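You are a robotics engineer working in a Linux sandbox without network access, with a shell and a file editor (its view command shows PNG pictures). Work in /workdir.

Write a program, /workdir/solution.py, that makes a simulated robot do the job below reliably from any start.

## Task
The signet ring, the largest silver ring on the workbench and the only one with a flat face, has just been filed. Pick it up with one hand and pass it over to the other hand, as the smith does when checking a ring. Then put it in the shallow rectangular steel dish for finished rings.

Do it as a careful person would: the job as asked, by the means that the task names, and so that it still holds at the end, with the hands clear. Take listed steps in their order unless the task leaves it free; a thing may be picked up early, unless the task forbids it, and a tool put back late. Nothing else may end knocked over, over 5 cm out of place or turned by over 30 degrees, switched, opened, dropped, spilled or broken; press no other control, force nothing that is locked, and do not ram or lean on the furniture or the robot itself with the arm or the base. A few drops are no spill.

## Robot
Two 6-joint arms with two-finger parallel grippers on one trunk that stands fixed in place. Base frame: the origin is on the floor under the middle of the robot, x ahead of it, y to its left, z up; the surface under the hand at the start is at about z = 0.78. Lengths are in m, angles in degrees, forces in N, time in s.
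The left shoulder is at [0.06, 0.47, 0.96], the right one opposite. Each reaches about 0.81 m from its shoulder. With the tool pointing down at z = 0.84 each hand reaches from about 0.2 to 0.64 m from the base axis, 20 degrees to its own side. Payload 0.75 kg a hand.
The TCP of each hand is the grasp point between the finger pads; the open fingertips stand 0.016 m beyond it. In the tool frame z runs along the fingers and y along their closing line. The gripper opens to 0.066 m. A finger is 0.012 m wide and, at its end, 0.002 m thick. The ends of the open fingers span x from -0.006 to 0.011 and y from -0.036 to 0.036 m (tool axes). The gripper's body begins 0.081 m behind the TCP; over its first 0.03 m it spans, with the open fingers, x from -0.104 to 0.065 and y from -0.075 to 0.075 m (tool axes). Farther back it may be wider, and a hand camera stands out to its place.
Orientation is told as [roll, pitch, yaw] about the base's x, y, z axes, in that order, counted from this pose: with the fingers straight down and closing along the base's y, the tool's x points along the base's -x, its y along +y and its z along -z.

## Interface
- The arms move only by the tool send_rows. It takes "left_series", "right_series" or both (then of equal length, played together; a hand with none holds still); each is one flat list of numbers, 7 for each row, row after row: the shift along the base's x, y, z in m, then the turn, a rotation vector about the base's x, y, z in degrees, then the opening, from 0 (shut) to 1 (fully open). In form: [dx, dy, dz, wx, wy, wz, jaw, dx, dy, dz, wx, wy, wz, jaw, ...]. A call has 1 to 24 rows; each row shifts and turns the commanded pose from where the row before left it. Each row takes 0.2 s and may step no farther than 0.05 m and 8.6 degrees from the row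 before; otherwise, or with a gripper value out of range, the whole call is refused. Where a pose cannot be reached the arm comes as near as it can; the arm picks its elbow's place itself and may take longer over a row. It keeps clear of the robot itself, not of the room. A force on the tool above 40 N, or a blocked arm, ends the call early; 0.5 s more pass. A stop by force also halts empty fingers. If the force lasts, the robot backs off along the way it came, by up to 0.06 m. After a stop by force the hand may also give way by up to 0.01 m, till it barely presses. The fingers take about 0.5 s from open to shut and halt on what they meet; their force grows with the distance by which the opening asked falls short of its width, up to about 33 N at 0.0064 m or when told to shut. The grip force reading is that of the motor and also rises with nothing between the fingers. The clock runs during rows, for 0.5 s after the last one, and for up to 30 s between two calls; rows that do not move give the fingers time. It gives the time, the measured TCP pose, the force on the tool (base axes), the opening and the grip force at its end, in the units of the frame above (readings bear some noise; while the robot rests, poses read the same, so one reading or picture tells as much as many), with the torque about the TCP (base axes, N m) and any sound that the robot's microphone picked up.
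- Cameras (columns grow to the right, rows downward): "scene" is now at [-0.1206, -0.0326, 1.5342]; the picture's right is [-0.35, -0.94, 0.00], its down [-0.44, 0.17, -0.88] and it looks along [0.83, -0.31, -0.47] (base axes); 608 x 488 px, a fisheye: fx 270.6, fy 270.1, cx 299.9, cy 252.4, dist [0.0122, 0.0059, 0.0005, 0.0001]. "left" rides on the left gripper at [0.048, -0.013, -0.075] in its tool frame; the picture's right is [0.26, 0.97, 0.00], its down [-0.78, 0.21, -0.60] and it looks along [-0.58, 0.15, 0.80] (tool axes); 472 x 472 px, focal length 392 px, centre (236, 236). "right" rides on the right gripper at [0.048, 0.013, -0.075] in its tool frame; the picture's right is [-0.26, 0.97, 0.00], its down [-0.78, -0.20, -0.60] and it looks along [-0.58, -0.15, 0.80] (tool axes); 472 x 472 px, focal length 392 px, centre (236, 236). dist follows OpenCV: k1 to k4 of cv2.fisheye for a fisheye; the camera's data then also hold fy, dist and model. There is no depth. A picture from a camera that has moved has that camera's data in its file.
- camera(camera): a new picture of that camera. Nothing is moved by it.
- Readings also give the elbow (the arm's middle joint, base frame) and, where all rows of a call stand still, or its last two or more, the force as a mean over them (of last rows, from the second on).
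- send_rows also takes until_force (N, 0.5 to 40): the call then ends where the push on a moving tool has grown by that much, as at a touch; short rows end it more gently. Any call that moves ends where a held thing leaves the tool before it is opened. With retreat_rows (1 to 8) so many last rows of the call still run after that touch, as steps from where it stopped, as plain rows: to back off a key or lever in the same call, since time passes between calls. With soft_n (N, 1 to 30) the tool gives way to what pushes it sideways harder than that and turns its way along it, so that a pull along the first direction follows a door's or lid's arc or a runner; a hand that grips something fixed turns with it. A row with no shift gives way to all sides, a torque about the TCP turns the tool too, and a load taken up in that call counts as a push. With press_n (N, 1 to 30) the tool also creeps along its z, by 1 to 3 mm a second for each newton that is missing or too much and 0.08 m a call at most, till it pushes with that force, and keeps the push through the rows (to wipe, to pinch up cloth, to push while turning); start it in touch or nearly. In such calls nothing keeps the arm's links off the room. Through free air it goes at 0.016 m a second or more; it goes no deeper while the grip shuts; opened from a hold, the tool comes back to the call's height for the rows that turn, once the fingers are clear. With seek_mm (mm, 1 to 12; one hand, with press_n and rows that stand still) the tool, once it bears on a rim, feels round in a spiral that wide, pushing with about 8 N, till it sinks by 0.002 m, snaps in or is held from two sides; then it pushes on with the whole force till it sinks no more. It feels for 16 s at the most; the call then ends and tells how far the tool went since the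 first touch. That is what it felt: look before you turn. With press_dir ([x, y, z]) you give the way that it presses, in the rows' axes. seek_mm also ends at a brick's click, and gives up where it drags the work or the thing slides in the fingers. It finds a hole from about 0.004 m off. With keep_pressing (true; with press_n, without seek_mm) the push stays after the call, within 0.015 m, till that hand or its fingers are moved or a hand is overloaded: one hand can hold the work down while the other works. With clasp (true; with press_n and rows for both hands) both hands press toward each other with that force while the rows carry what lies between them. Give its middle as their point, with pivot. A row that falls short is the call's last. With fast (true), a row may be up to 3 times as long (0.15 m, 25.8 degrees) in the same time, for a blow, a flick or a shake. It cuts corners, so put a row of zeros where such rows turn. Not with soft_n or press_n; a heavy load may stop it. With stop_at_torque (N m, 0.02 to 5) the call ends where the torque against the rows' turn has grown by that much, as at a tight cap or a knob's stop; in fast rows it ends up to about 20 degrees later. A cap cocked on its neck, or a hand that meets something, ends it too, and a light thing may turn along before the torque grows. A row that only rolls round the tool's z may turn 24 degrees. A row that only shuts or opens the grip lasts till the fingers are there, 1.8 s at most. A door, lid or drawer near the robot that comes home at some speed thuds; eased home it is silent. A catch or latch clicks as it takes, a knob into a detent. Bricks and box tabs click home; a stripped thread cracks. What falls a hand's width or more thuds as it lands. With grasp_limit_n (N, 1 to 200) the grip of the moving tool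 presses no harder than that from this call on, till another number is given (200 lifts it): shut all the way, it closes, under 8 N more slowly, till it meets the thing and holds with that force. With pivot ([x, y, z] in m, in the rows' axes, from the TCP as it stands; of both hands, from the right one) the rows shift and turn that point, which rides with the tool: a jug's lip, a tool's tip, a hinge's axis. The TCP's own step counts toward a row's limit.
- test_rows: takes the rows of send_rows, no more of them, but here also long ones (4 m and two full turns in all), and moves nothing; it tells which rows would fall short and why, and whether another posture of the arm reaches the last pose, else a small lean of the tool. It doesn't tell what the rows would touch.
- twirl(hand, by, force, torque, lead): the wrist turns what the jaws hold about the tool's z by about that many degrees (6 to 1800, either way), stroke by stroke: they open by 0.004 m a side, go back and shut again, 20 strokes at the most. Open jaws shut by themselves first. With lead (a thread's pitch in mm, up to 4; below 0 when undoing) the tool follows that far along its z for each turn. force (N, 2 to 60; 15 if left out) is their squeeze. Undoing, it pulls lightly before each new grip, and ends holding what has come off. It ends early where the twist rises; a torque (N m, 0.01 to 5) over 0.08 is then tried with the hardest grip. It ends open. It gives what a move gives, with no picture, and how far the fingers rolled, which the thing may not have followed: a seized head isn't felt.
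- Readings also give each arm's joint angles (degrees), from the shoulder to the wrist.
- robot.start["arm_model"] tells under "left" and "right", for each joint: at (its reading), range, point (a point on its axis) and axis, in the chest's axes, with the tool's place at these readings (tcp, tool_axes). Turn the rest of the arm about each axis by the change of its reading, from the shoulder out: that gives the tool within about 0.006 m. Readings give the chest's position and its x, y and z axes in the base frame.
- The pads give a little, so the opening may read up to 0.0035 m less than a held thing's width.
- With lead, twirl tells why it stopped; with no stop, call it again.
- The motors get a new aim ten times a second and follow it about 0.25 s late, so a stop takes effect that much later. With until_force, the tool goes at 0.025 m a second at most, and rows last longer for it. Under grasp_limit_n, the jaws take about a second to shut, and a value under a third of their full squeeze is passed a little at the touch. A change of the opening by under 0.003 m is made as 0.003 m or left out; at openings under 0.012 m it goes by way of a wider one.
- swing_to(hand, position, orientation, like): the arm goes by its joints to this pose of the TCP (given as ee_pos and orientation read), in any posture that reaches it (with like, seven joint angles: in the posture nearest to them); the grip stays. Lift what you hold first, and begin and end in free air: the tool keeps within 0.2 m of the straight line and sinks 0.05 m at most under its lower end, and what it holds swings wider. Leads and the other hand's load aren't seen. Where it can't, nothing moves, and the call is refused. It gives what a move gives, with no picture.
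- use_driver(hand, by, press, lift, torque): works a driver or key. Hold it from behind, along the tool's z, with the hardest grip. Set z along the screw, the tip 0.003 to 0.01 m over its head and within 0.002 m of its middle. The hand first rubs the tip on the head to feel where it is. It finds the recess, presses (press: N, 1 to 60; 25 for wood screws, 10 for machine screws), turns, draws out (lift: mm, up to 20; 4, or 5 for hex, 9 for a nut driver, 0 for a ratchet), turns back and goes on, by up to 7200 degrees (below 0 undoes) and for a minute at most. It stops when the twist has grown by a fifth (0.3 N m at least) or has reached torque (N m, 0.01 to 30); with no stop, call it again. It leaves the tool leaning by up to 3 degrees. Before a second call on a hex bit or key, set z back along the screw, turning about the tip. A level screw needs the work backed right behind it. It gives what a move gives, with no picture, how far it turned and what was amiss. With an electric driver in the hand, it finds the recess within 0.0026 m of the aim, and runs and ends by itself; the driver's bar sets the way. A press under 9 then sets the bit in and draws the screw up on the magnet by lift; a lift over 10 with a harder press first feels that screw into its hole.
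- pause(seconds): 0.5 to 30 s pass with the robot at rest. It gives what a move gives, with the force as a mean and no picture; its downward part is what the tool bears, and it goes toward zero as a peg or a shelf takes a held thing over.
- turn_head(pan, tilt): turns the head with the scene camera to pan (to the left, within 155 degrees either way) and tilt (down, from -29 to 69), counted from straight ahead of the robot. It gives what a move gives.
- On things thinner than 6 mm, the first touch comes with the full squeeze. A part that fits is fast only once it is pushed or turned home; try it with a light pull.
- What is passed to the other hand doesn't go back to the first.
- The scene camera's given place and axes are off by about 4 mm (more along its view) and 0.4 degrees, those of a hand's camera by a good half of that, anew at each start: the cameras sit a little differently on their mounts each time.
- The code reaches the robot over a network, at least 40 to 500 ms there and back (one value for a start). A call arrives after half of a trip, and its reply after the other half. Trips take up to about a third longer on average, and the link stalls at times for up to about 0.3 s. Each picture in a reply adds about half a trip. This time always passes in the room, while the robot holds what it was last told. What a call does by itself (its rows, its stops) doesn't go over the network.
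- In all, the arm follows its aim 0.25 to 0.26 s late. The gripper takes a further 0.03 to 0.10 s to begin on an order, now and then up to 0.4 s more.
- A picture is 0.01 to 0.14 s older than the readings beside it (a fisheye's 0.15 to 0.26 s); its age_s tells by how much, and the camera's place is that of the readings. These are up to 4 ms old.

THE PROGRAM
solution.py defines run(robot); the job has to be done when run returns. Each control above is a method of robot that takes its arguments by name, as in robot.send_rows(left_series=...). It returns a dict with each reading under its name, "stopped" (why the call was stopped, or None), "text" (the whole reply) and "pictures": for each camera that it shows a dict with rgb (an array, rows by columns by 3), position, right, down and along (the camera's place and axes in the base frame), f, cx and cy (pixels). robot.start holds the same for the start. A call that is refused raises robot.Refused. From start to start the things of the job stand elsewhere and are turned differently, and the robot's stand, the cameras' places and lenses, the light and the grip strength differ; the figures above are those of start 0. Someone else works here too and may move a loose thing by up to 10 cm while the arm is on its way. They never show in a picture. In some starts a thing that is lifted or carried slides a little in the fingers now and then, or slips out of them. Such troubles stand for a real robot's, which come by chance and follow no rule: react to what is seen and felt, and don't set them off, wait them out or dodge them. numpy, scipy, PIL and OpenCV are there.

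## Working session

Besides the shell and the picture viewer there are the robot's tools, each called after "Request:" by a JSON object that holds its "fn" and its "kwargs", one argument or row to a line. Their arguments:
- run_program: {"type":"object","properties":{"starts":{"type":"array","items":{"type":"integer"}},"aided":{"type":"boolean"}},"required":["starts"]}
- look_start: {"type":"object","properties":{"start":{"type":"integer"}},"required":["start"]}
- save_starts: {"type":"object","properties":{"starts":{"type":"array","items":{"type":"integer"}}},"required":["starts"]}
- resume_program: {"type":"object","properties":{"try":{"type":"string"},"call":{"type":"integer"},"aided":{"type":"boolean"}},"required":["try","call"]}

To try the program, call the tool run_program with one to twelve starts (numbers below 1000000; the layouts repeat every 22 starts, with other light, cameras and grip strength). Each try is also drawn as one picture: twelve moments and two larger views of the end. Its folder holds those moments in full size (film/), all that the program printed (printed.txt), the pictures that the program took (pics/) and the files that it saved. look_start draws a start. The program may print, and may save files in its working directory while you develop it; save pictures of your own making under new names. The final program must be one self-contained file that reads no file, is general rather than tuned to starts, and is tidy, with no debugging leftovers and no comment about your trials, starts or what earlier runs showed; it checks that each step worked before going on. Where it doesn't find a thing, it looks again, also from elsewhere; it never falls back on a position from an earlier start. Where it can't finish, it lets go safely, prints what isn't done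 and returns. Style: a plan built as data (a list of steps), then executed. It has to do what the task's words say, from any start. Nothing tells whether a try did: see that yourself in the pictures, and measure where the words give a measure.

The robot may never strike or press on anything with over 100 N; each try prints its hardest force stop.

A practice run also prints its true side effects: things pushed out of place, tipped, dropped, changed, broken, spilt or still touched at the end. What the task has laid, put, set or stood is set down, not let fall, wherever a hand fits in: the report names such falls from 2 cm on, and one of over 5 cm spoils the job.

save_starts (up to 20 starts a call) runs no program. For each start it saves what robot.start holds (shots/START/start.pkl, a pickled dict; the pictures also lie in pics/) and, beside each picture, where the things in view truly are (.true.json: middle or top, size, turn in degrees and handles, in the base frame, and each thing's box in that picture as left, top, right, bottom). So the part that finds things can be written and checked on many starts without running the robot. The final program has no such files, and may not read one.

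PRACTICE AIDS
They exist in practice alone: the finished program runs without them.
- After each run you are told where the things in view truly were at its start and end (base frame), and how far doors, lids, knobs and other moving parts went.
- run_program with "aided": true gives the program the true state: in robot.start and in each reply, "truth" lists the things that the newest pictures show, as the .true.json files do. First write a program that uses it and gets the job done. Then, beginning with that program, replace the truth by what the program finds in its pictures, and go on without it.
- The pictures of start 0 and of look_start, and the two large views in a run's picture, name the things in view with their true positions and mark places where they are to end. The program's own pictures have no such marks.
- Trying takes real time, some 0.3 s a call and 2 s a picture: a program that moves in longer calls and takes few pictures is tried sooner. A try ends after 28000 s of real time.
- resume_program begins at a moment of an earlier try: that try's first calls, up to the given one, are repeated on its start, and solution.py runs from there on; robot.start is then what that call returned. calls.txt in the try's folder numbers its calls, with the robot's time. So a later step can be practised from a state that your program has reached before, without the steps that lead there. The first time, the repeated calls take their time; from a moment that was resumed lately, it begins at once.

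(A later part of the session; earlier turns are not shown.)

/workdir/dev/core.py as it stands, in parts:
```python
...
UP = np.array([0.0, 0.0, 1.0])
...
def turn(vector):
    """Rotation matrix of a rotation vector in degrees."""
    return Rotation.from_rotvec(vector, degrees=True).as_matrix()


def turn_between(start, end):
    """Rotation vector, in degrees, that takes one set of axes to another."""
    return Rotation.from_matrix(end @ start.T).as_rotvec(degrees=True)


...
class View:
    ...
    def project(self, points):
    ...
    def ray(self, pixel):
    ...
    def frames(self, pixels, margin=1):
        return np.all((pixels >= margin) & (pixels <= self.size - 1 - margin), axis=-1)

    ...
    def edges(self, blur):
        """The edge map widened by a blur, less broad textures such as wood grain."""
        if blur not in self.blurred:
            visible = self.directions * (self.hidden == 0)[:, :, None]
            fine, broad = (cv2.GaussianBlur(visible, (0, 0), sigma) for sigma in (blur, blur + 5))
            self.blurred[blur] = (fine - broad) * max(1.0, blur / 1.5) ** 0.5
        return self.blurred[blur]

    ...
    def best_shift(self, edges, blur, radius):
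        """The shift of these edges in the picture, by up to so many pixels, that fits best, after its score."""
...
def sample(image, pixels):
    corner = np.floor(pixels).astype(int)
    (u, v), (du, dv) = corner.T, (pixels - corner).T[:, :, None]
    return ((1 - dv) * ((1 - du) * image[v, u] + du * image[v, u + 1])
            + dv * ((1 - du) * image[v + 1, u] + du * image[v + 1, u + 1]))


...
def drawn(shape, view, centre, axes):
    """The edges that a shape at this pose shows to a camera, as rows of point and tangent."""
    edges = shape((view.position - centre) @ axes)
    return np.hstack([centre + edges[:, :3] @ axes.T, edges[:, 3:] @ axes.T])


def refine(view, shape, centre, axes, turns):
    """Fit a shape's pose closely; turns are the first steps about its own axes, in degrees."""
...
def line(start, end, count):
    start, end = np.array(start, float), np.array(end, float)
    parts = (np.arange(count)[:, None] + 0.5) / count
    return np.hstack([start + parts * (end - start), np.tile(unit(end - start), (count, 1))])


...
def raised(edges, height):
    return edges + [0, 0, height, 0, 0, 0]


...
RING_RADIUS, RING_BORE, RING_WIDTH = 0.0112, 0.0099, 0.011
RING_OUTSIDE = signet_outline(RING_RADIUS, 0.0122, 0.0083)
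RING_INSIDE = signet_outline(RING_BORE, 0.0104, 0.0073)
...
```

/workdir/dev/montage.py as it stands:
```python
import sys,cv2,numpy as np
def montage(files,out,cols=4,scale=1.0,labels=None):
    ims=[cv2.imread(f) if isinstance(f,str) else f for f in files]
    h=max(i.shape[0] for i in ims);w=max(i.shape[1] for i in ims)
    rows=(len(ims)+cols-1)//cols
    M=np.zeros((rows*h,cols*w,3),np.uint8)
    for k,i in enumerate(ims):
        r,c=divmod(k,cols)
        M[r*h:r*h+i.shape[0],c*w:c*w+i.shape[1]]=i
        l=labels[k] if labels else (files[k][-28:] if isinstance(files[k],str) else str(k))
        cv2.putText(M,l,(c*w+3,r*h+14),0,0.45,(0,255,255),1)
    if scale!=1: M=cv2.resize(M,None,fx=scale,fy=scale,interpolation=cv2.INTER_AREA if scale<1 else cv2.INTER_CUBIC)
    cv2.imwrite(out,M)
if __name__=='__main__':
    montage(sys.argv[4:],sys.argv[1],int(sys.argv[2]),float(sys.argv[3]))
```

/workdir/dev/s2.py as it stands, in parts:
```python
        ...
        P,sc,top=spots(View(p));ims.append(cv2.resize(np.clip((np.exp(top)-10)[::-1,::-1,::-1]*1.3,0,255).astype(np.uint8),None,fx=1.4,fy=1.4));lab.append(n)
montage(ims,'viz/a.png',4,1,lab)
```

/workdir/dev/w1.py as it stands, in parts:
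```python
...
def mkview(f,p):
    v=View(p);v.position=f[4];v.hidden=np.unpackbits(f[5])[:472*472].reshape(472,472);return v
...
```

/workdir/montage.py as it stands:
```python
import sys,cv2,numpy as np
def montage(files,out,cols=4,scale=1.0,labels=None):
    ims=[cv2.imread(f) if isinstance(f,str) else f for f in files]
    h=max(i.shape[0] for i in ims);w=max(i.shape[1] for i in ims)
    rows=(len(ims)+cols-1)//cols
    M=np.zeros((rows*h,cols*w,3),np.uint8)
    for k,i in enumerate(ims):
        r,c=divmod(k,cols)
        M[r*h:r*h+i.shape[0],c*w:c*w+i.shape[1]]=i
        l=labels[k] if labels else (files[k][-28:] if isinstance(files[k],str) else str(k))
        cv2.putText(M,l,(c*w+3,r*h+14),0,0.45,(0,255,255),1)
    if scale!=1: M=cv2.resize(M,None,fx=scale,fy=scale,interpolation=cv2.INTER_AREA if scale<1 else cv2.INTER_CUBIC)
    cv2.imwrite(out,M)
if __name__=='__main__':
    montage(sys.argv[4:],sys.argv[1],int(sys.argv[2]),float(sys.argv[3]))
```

```bash
cd /workdir && cat > dev/w3.py <<'EOF'
from w1 import *
D=pickle.load(open('cands.pkl','rb'))
MID=(RING_INSIDE[:,:3]+RING_OUTSIDE[:,:3])/2;HALF=(RING_OUTSIDE[:,:3]-RING_INSIDE[:,:3])/2
def band(v,L,c,A,k=0.2,least=1.5):
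    near=np.copysign(RING_WIDTH/2,(v.position-c)@A[:,2]);P=c+(MID+near*UP)@A.T
    m=v.project(P);o=v.project(P+HALF@A.T)-m
    t=v.project(P+1e-4*RING_OUTSIDE[:,3:]@A.T)-m;n=np.column_stack([t[:,1],-t[:,0]]);n/=np.linalg.norm(n,axis=1)[:,None]
    h=np.abs((o*n).sum(1))[:,None];off=n*(h+least)
    ok=v.frames(m,8)
    if ok.sum()<20: return 0,0,0
    m,off,h=m[ok],off[ok],h[ok];q=np.rint(m).astype(int);ok=v.hidden[q[:,1],q[:,0]]==0
    if ok.sum()<20: return 0,0,0
    m,off,h=m[ok],off[ok],h[ok]
    cm,ca,cb=sample(L,m),sample(L,m+off),sample(L,m-off)
    med=np.median(cm,0);f=lambda x:np.tanh(np.abs(x-med).mean(1)/k)
    return f(cm).mean(),(f(ca)+f(cb)).mean()/2,np.median(h)
def group(d):
    t=d['truth']['centre']
    if d['kind']=='hand': return (d['run'],'hand',d['side'])
    if d['kind']=='take': return (d['run'],'take')
    return (d['run'],d['kind'],round(t[0],2),round(t[1],2))
def rel(d,c):
    if d['kind']=='hand':
        p=d['p'];return (c-d['f'][4])@np.array([p['right'],p['down'],p['along']]).T
    return c-d['truth']['centre']
if __name__=='__main__':
    for d in D:
        v=mkview(d['f'],d['p']);L=np.log(v.rgb.astype(np.float32)+25)
        d['B']=np.array([band(v,L,c,A) for s,c,A in d['C']]);d['S']=np.array([c[0] for c in d['C']])
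    pickle.dump(D,open('cands.pkl','wb'))
    for w in (0,0.25,0.5,1):
        G={}
        for d in D:
            j=np.argmax(d['S']+w*(d['B'][:,1]-d['B'][:,0]));d['c']=d['C'][j][1];G.setdefault(group(d),[]).append(rel(d,d['c']))
        E={}
        for d in D:
            if len(G[group(d)])>2: E.setdefault(d['kind']+str(d['first']),[]).append(np.linalg.norm(rel(d,d['c'])-np.median(G[group(d)],0))*1e3)
        print(w,{k:(len(e),round(np.median(e),1),int((np.array(e)>5).sum()),int((np.array(e)>10).sum())) for k,e in E.items()})
EOF
time python dev/w3.py
```

```text
0 {'pickTrue': (28, np.float64(3.8), 9, 3), 'pickFalse': (89, np.float64(1.3), 8, 1), 'handFalse': (70, np.float64(0.3), 1, 1), 'takeTrue': (22, np.float64(3.8), 7, 4), 'takeFalse': (103, np.float64(1.1), 10, 7)}
0.25 {'pickTrue': (28, np.float64(3.0), 3, 1), 'pickFalse': (89, np.float64(1.3), 7, 0), 'handFalse': (70, np.float64(0.4), 1, 1), 'takeTrue': (22, np.float64(3.6), 5, 2), 'takeFalse': (103, np.float64(1.1), 5, 3)}
0.5 {'pickTrue': (28, np.float64(3.2), 4, 0), 'pickFalse': (89, np.float64(1.6), 6, 0), 'handFalse': (70, np.float64(0.4), 1, 1), 'takeTrue': (22, np.float64(3.8), 5, 2), 'takeFalse': (103, np.float64(1.1), 4, 3)}
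1 {'pickTrue': (28, np.float64(3.4), 5, 0), 'pickFalse': (89, np.float64(1.6), 5, 1), 'handFalse': (70, np.float64(0.4), 2, 1), 'takeTrue': (22, np.float64(3.6), 4, 1), 'takeFalse': (103, np.float64(1.0), 4, 4)}
real	0m15.829s
user	0m15.156s
sys	0m0.792s
```

```bash
cd /workdir && cat > dev/w4.py <<'EOF'
from w3 import *
from montage import montage
def crop(d,c,A,txt,size=300):
    v=mkview(d['f'],d['p']);im=np.ascontiguousarray(v.rgb[:,:,::-1]);q=v.project(drawn(ring_shape,v,c,A)[::2,:3]);u=v.project(c)
    n=int(0.042*392/np.linalg.norm(c-v.position));im=cv2.getRectSubPix(im,(n,n),(float(u[0]),float(u[1])));q=q-u+(n-1)/2;kk=size/n
    im=cv2.resize(np.clip(im*(110/max(np.median(im),45)),0,255).astype(np.uint8),(size,size),interpolation=cv2.INTER_CUBIC)
    for p in np.clip((q+0.5)*kk-0.5,-999,9999): cv2.circle(im,tuple(np.rint(p).astype(int)),1,(0,0,255),-1)
    return im,f"{d['run'][2:].replace('_start','/')}#{d['i']} {txt}"
def yawerr(d,A): return (np.degrees(np.arctan2(A[1,0],A[0,0]))-d['truth']['yaw']+180)%360-180
if __name__=='__main__':
    w=float(sys.argv[1]);G={}
    for d in D:
        d['j']=j=np.argmax(d['S']+w*(d['B'][:,1]-d['B'][:,0]));G.setdefault(group(d),[]).append(rel(d,d['C'][j][1]))
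    out=[]
    for d in D:
        s,c,A=d['C'][d['j']];e=rel(d,c)-np.median(G[group(d)],0);ye=yawerr(d,A) if d['kind']=='pick' else 0
        if np.linalg.norm(e)>0.0055 or abs(ye)>15: out.append(crop(d,c,A,f"e{np.linalg.norm(e)*1e3:.0f} y{ye:.0f} {s:.2f} {d['B'][d['j']][0]:.2f} {d['B'][d['j']][1]:.2f}"))
    print(len(out));montage([o[0] for o in out[:30]],'viz/a.png',6,1,[o[1] for o in out[:30]])
EOF
python dev/w4.py 0.6
```

```text
31
```

View /workdir/viz/a.png

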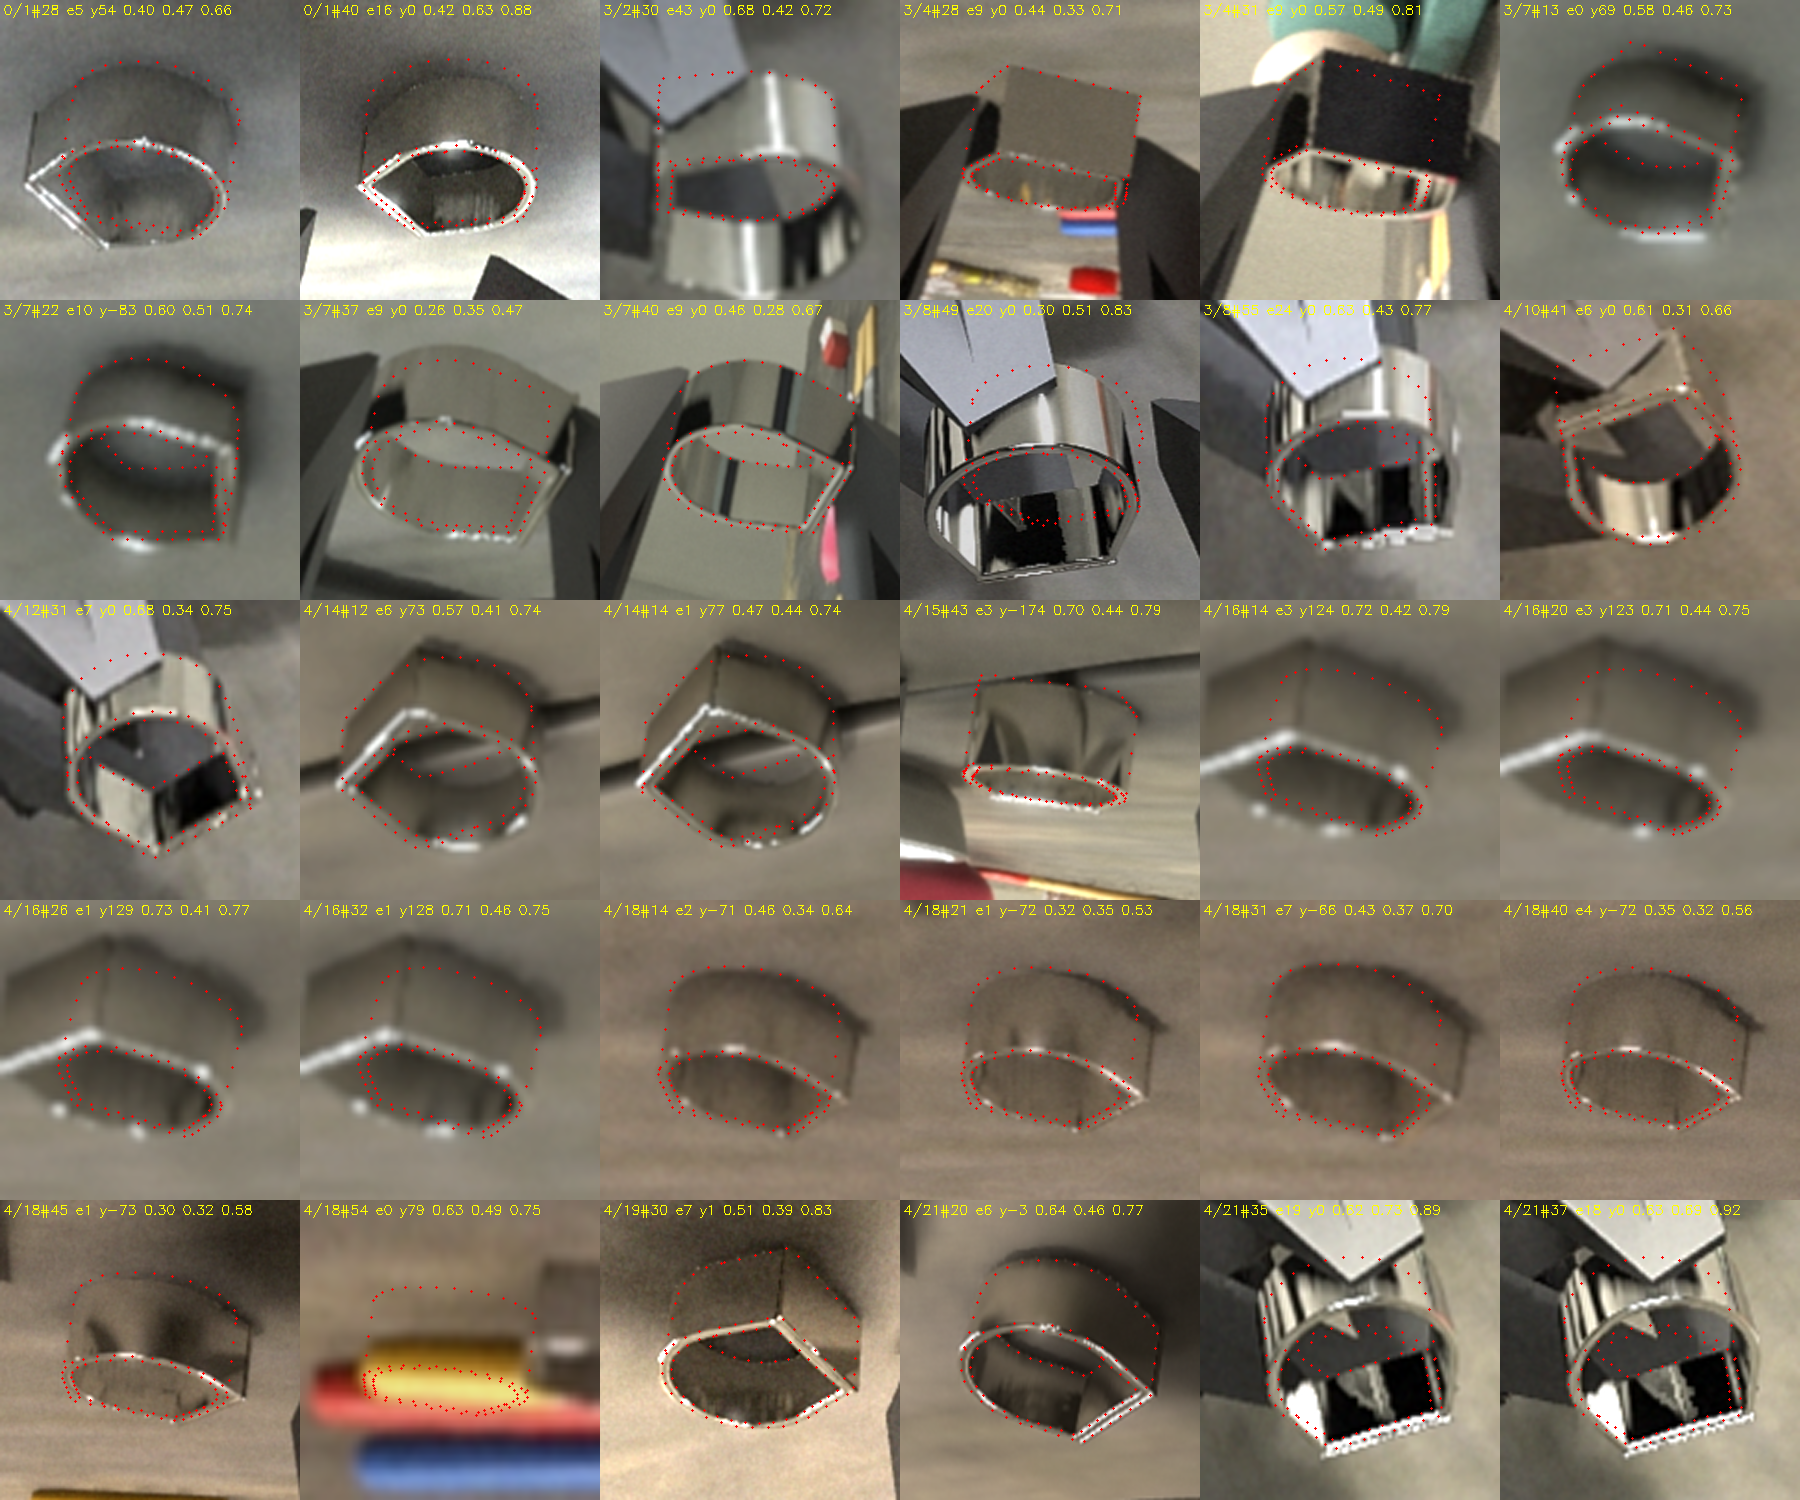

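```bash
cd /workdir && cat > dev/w5.py <<'EOF'
# labels: consensus of each sequence, refined locally
from w4 import *
def meanrot(Rs):
    R=Rotation.from_matrix(np.array(Rs));d=[(R*r.inv()).magnitude().sum() for r in R];return Rs[int(np.argmin(d))]
G={}
for d in D:
    d['j']=np.argmax(d['S']+0.6*(d['B'][:,1]-d['B'][:,0]));G.setdefault(group(d),[]).append(d)
for g,ds in G.items():
    cam=lambda d:np.array([d['p']['right'],d['p']['down'],d['p']['along']])
    if g[1]=='pick':
        good=[d for d in ds if abs(yawerr(d,d['C'][d['j']][2]))<15] 
    else: good=ds
    off=np.median([rel(d,d['C'][d['j']][1]) for d in good],0) if good else np.zeros(3)
    for d in ds:
        v=mkview(d['f'],d['p']);L=np.log(v.rgb.astype(np.float32)+25)
        if g[1]=='hand': c=d['f'][4]+off@cam(d);A=cam(d).T@meanrot([cam(e)@e['C'][e['j']][2] for e in good])
        else:
            c=d['truth']['centre']+off
            A=meanrot([e['C'][e['j']][2] for e in good]) if good else turn(UP*d['truth']['yaw'])
        if g[1]=='dish': c,A=d['C'][d['j']][1:]
        new=[];dist=np.linalg.norm(c-v.position)
        for dep in (0.97,0.985,1,1.015,1.03):
            gq=v.position+dep*(c-v.position);s,sh=v.best_shift(drawn(ring_shape,v,gq,A),1.2,int((0.005 if good else 0.012)*392/dist)+2)
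            new.append(tuple(refine(v,ring_shape,v.position+v.ray(v.project(gq)+sh)*dep*dist,A,(2,2,3))))
        d['C']+=new;d['B']=np.vstack([d['B']]+[band(v,L,c_,A_) for s,c_,A_ in new]);d['S']=np.array([x[0] for x in d['C']])
        ok=np.array([np.linalg.norm(x[1]-c)<(0.009 if d['first'] or not good else 0.006) and np.linalg.norm(turn_between(x[2],A))<14 for x in d['C']])
        sc=d['S']+0.8*(d['B'][:,1]-d['B'][:,0])
        d['label']=int(np.argmax(sc-9*~ok)) if ok.any() else None
pickle.dump(D,open('cands2.pkl','wb'));print(sum(d['label'] is None for d in D))
out=[crop(d,*d['C'][d['label']][1:],f"{d['S'][d['label']]:.2f}",250) for d in D if d['label'] is not None and np.linalg.norm(d['C'][d['label']][1]-d['C'][d['j']][1])>0.003]
print(len(out));montage([o[0] for o in out[:42]],'viz/a.png',7,1,[o[1] for o in out[:42]])
EOF
time python dev/w5.py
```

```text
6
20
real	1m42.471s
user	1m41.864s
sys	0m0.788s
```

View /workdir/viz/a.png

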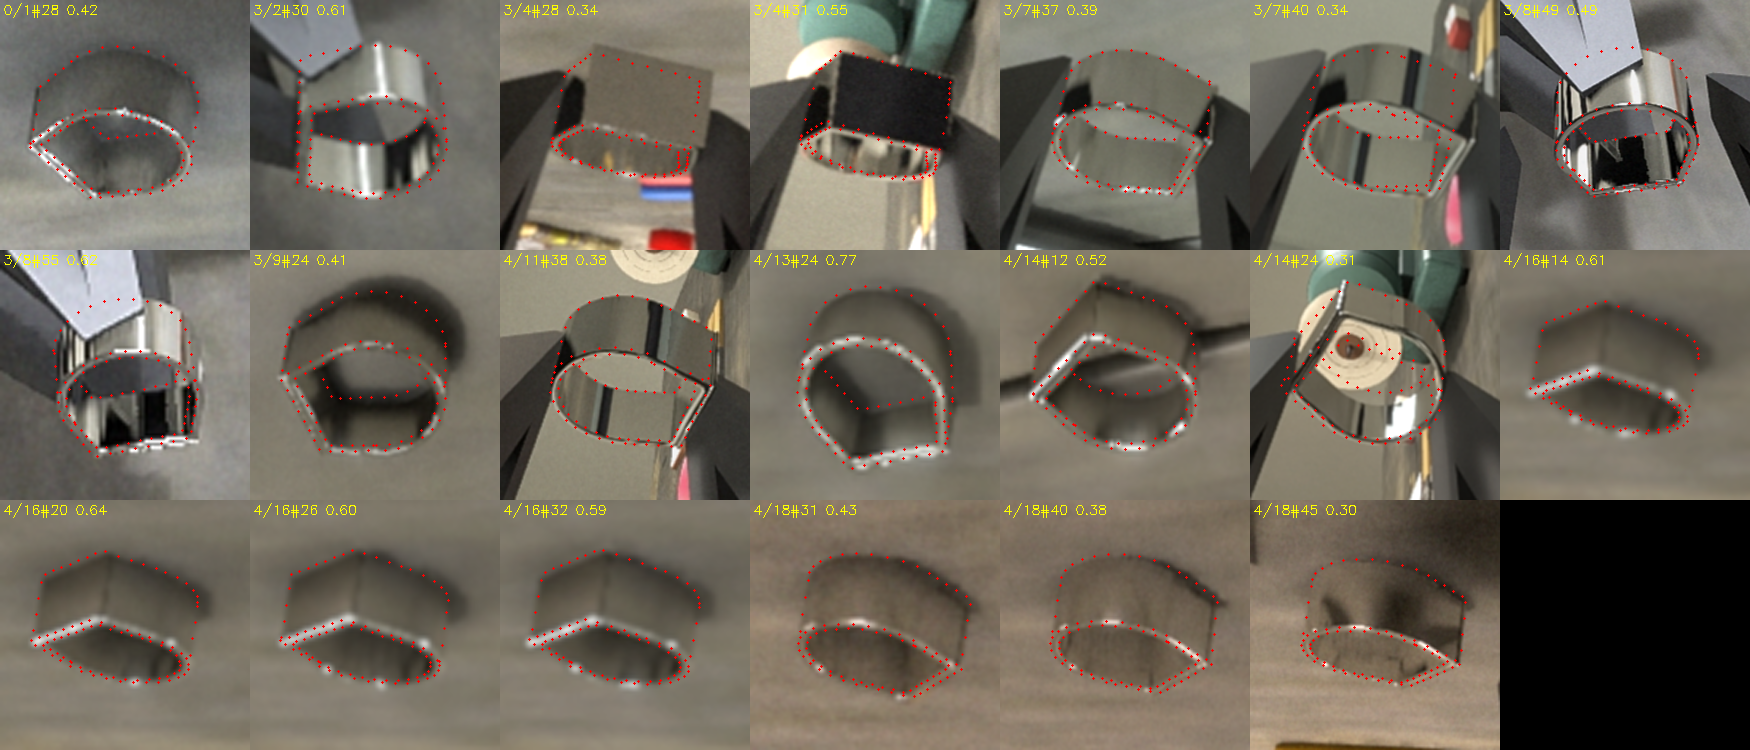

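```bash
cd /workdir && cat > dev/w6.py <<'EOF'
from w1 import *
from multiprocessing import Pool
cv2.setNumThreads(1)
D=pickle.load(open('cands2.pkl','rb'))
MIDE=(RING_INSIDE+RING_OUTSIDE)/2;HALF=(RING_OUTSIDE[:,:3]-RING_INSIDE[:,:3])/2
CORN=np.array([[0.0122,0.0083,0],[0.0122,-0.0083,0]]);CORNI=np.array([[0.0104,0.0073,0],[0.0104,-0.0073,0]])
def parts(eye):
    near=np.copysign(RING_WIDTH/2,eye[2])
    facing=np.sum((eye-RING_OUTSIDE[:,:3])*np.cross(RING_OUTSIDE[:,3:],UP),axis=1)>0
    sight=RING_INSIDE[:,:2]+(eye[:2]-RING_INSIDE[:,:2])*2*near/(eye[2]+near)
    through=~facing&(np.hypot(*sight.T)<RING_BORE)
    fl=[line(p-near*UP,p+near*UP,8) for p in RING_OUTSIDE[facing!=np.roll(facing,1),:3]]
    cr=[line(p-near*UP,p+near*UP,8) for p,(a,b) in zip(CORN,((59,60),(44,45))) if facing[a] and facing[b]]
    ci=[line(p-near*UP*0.3,p+near*UP*0.8,6) for p,(a,b) in zip(CORNI,((59,60),(44,45))) if not facing[a] and not facing[b]]
    Z=np.zeros((0,6))
    return [raised(RING_INSIDE,near),raised(RING_OUTSIDE,near),raised(MIDE,near),raised(RING_OUTSIDE[facing],-near),raised(RING_INSIDE[through],-near),np.vstack(fl+[Z]),np.vstack(cr+[Z]),np.vstack(ci+[Z])]
PARTS=['in','out','mid','base','thru','flank','crease','increase']
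def tensor(im):
    gu,gv=cv2.Sobel(im,-1,1,0),cv2.Sobel(im,-1,0,1);uu,vv,uv=(gu*gu).sum(2),(gv*gv).sum(2),(gu*gv).sum(2)
    return np.dstack([uu-vv,2*uv]),uu+vv
def maps(v):
    L=np.log(v.rgb.astype(np.float32)+25);B=cv2.GaussianBlur(L,(0,0),0.8);T,E=tensor(B);g=np.median(E)+1e-6;M={}
    G=lambda x,s:cv2.GaussianBlur(x,(0,0),s)
    M['old']=v.edges(0.7)
    M['steg']=T/(E+4*g)[...,None]
    M['lcn']=T/(G(E,2)+2*g)[...,None]
    M['lcn4']=T/np.sqrt((E+g)*(G(E,4)+2*g))[...,None]
    T1,E1=G(T,1.0),G(E,1.0);M['coh']=T1/(E1+2*g)[...,None]
    u=T/(E+1e-9)[...,None];q=np.dstack([u[...,0]**2-u[...,1]**2,2*u[...,0]*u[...,1]]);M['4steg']=q*(E/(E+4*g))[...,None]
    u=T1/(np.linalg.norm(T1,axis=2)+1e-9)[...,None];q=np.dstack([u[...,0]**2-u[...,1]**2,2*u[...,0]*u[...,1]]);M['4coh']=q*(np.linalg.norm(T1,axis=2)/(E1+2*g))[...,None]
    Y=G(L.mean(2),1.2);aa,bb,ab=(cv2.Sobel(Y,-1,*o) for o in((2,0),(0,2),(1,1)));n=np.median(np.abs(aa+bb))
    H=np.dstack([bb-aa,-2*ab]);M['ridge']=H/(np.linalg.norm(H,axis=2)+4*n)[...,None]
    return M,L
def feats(v,M,L,c,A):
    out={};P=parts((v.position-c)@A);tot=0
    for nm,e in zip(PARTS,P):
        if len(e):
            p=c+e[:,:3]@A.T;px=v.project(p);du,dv=(v.project(p+1e-4*e[:,3:]@A.T)-px).T
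            dr=np.column_stack([dv*dv-du*du,-2*du*dv])/(du*du+dv*dv+1e-12)[:,None];ok=v.frames(px)
            q=np.rint(np.clip(px,0,471)).astype(int);ok&=v.hidden[q[:,1],q[:,0]]==0
            wl=np.hypot(du,dv)/1e-4*np.linalg.norm(c-v.position)/392
            px,dr,wl=px[ok],dr[ok],wl[ok];d4=np.column_stack([dr[:,0]**2-dr[:,1]**2,2*dr[:,0]*dr[:,1]])
        for k,m in M.items():
            if len(e) and len(px):
                x=(sample(m,px)*(d4 if k[0]=='4' else dr)).sum(1);out[k+'.'+nm]=x.sum()/100
            else: out[k+'.'+nm]=0
        out['n.'+nm]=len(px)/100 if len(e) else 0
    from w3 import band
    for k in (0.07,0.2):
        a,b,h=band(v,L,c,A,k);out[f'unif{k}']=-a;out[f'contr{k}']=b
    out['size']=-np.log(np.linalg.norm(c-v.position))
    return out
def work(d):
    v=mkview(d['f'],d['p']);M,L=maps(v);return [feats(v,M,L,c,A) for s,c,A in d['C']]
if __name__=='__main__':
    F=Pool(2).map(work,D);names=list(F[0][0]);R=[]
    for d,f in zip(D,F):
        if d['label'] is None: continue
        s,c,A=d['C'][d['label']];dist=np.linalg.norm(c-d['f'][4])
        R.append(dict(id=(d['run'],d['i']),kind=d['kind'],first=d['first'],X=np.array([[x[n] for n in names] for x in f]),S=d['S'],label=d['label'],
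            err=np.array([np.linalg.norm(x[1]-c)/dist for x in d['C']]),ang=np.array([np.linalg.norm(turn_between(x[2],A)) for x in d['C']])))
    pickle.dump((names,R),open('feats.pkl','wb'))
EOF
time python dev/w6.py
cat > dev/w7.py <<'EOF'
import pickle,numpy as np,sys
from scipy.optimize import minimize
names,R=pickle.load(open('feats.pkl','rb'));R=[r for r in R if r['kind']!='hand']
for r in R:
    r['pos']=(r['err']<0.025)&(r['ang']<15);r['neg']=(r['err']>0.04)|(r['ang']>25)
def design(groups):
    W=np.zeros((len(names),len(groups)))
    for j,g in enumerate(groups):
        for n in g: W[names.index(n),j]=1
    return W
def fit(groups,reg=0.002,show=True):
    W=design(groups);X=[r['X']@W for r in R];n=max(len(x) for x in X)
    XX=np.zeros((len(R),n,len(groups)));pos=np.zeros((len(R),n),bool);neg=pos.copy()
    for i,(x,r) in enumerate(zip(X,R)): XX[i,:len(x)]=x;pos[i,:len(x)]=r['pos'];neg[i,:len(x)]=r['neg']
    def loss(w):
        s=XX@w;a=np.where(pos,s,-1e9).argmax(1);b=np.where(neg,s,-1e9).argmax(1);I=np.arange(len(R));dx=XX[I,a]-XX[I,b];m=dx@w
        return np.logaddexp(0,-m).sum()+reg*w@w,-(dx/(1+np.exp(np.clip(m,-50,50)))[:,None]).sum(0)+2*reg*w
    o=minimize(loss,np.ones(len(groups))*3,jac=True,method='L-BFGS-B');w=o.x;s=XX@w;m=np.where(pos,s,-1e9).max(1)-np.where(neg,s,-1e9).max(1)
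    return o.fun,int((m<0).sum()),w,[r['id'] for r,x in zip(R,m) if x<0]
ALL=['in','out','base','thru','flank']
K=['old','steg','lcn','lcn4','coh','4steg','4coh','ridge']
if __name__=='__main__':
    for k in K[:-1]:
        for extra in ([],['crease'],['crease','increase']):
            l,e,w,_=fit([[k+'.'+p for p in ALL+extra]]);print(k,extra,round(l,1),e,w.round(1))
    pool={k:[k+'.'+p for p in ALL+['crease']] for k in K[:-1]};pool.update({n:[n] for n in names});pool['nall']=['n.'+p for p in ALL+['crease']]
    ch=[]
    for it in range(10):
        res={k:fit([pool[c] for c in ch+[k]]) for k in pool if k not in ch};k=min(res,key=lambda k:res[k][0]);ch.append(k);print(k,round(res[k][0],1),res[k][1],res[k][2].round(1))
EOF
python dev/w7.py
```

```text
old [] 45.8 21 [28.5]
old ['crease'] 44.8 19 [28.3]
old ['crease', 'increase'] 49.6 25 [25.]
steg [] 35.9 14 [29.1]
steg ['crease'] 38.9 17 [26.2]
steg ['crease', 'increase'] 36.1 14 [27.3]
lcn [] 35.6 14 [16.8]
lcn ['crease'] 33.6 12 [17.3]
lcn ['crease', 'increase'] 37.1 15 [16.1]
lcn4 [] 40.0 16 [21.4]
lcn4 ['crease'] 39.6 17 [20.5]
lcn4 ['crease', 'increase'] 45.1 20 [17.2]
coh [] 32.8 10 [37.8]
coh ['crease'] 36.2 13 [33.5]
coh ['crease', 'increase'] 29.6 8 [36.5]
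4steg [] 42.4 13 [19.9]
4steg ['crease'] 41.4 14 [20.4]
4steg ['crease', 'increase'] 41.8 15 [20.6]
4coh [] 32.9 12 [21.8]
4coh ['crease'] 31.2 12 [23.1]
4coh ['crease', 'increase'] 31.2 13 [23.5]
4coh 31.2 12 [23.1]
old.in 19.5 3 [25.  18.5]
unif0.07 11.2 3 [22.2 18.9 26.6]
lcn4 8.6 2 [17.5 18.4 27.4  9. ]
unif0.2 7.5 2 [17.4 17.1 15.1 12.9 15. ]
lcn.out 6.6 0 [14.8 20.9 15.6 13.5 15.7  6. ]
ridge.in 6.0 0 [15.4 18.2 15.6 13.1 18.   5.   4.9]
ridge.out 5.4 0 [10.9 18.  14.3 11.6 19.3  6.3  7.6 11.2]
lcn.base 5.1 0 [11.4 14.5 14.4 13.8 17.7  4.4  7.4 11.1 -7. ]
lcn 4.8 0 [10.  13.9 13.4  7.8 18.4  4.9  7.2 11.5 -8.4  7.6]
real	0m38.676s
user	1m12.157s
sys	0m1.771s
```

```bash
cd /workdir && cat > dev/w8.py <<'EOF'
from w7 import *
A=lambda k,ex=['crease']:[k+'.'+p for p in ALL+ex]
U=['unif0.07','unif0.2'];C=['contr0.07','contr0.2']
for nm,g in dict(a=[A('old'),U],b=[A('old'),A('4coh'),U],c=[A('old'),A('coh'),A('4coh'),U],d=[A('old'),A('4coh'),U,C],e=[A('old'),A('4coh'),U,['old.in']],f=[A('lcn'),A('4coh'),U],g=[A('coh'),A('4coh'),U],
  g2=[A('coh'),A('4coh'),U,C],h=[A('old'),A('4coh'),U,['size']],i=[A('old',[]),A('4coh',[]),U],j=[A('old'),A('4coh',['crease','increase']),U],k=[A('old'),A('4steg'),U],l=[A('old'),A('4coh')],m=[A('old'),A('4coh'),U,A('n')],
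  n=[A('old'),A('4coh'),U,['ridge.mid']],o=[A('old'),A('4coh'),U,['old.flank']],p=[A('old'),A('4coh'),U,['old.base']],q=[A('old'),A('4coh'),U,['old.thru']]).items():
    l,e,w,ids=fit(g);print(nm,round(l,1),e,w.round(1),[f'{a[2:3]}/{a[9:]}#{b}' for a,b in ids] if e<8 else '')
EOF
python dev/w8.py
```

```text
a 26.6 8 [27.3  9.4] 
b 17.5 7 [ 8.1 19.  12.7] ['3/7#30', '3/9#24', '4/13#32', '4/16#26', '4/16#32', '4/18#21', '4/20#18']
c 16.6 7 [ 6.1  7.5 17.4 11.3] ['3/9#24', '3/9#26', '4/13#32', '4/16#26', '4/16#32', '4/18#21', '4/20#18']
d 17.5 7 [ 8.3 18.9 12.6  0.4] ['3/7#30', '3/9#24', '4/13#32', '4/16#26', '4/16#32', '4/18#21', '4/20#18']
e 10.2 4 [ 8.7 20.  12.5 19. ] ['3/0#26', '3/9#26', '4/16#26', '4/16#32']
f 12.8 4 [11.  15.7 15.9] ['3/0#24', '3/7#30', '4/13#32', '4/14#12']
g 17.1 8 [ 9.1 19.6 10.9] 
g2 17.1 8 [ 9.  19.6 10.8  0.4] 
h 11.7 3 [13.8 20.  18.  17.8] ['3/9#24', '3/9#26', '4/13#32']
i 18.0 6 [11.9 15.2 12.6] ['3/7#24', '3/7#30', '4/13#32', '4/16#26', '4/16#32', '4/18#21']
j 17.4 7 [ 9.  19.6 12. ] ['3/7#30', '3/9#24', '4/13#32', '4/16#26', '4/16#32', '4/18#21', '4/20#18']
k 20.8 7 [17.1  9.7 11.7] ['3/0#24', '3/8#55', '4/13#32', '4/14#12', '4/16#26', '4/16#32', '4/20#18']
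l 29.1 11 [11.1 16.2] 
m 16.5 7 [ 9.7 18.1 12.4 -7.9] ['3/7#30', '3/9#24', '4/13#32', '4/14#12', '4/16#26', '4/16#32', '4/20#18']
n 13.4 5 [ 7.6 20.8 14.7  8.5] ['3/0#26', '3/3#17', '3/7#30', '3/9#26', '4/13#32']
o 17.5 7 [ 8.1 19.1 12.6 -1.9] ['3/7#30', '3/9#24', '4/13#32', '4/16#26', '4/16#32', '4/18#21', '4/20#18']
p 16.1 6 [ 10.7  20.   11.4 -13. ] ['3/7#30', '4/13#32', '4/16#26', '4/16#32', '4/18#21', '4/20#18']
q 16.8 5 [  8.4  20.   13.  -11. ] ['3/7#30', '4/13#32', '4/16#26', '4/16#32', '4/20#18']
```

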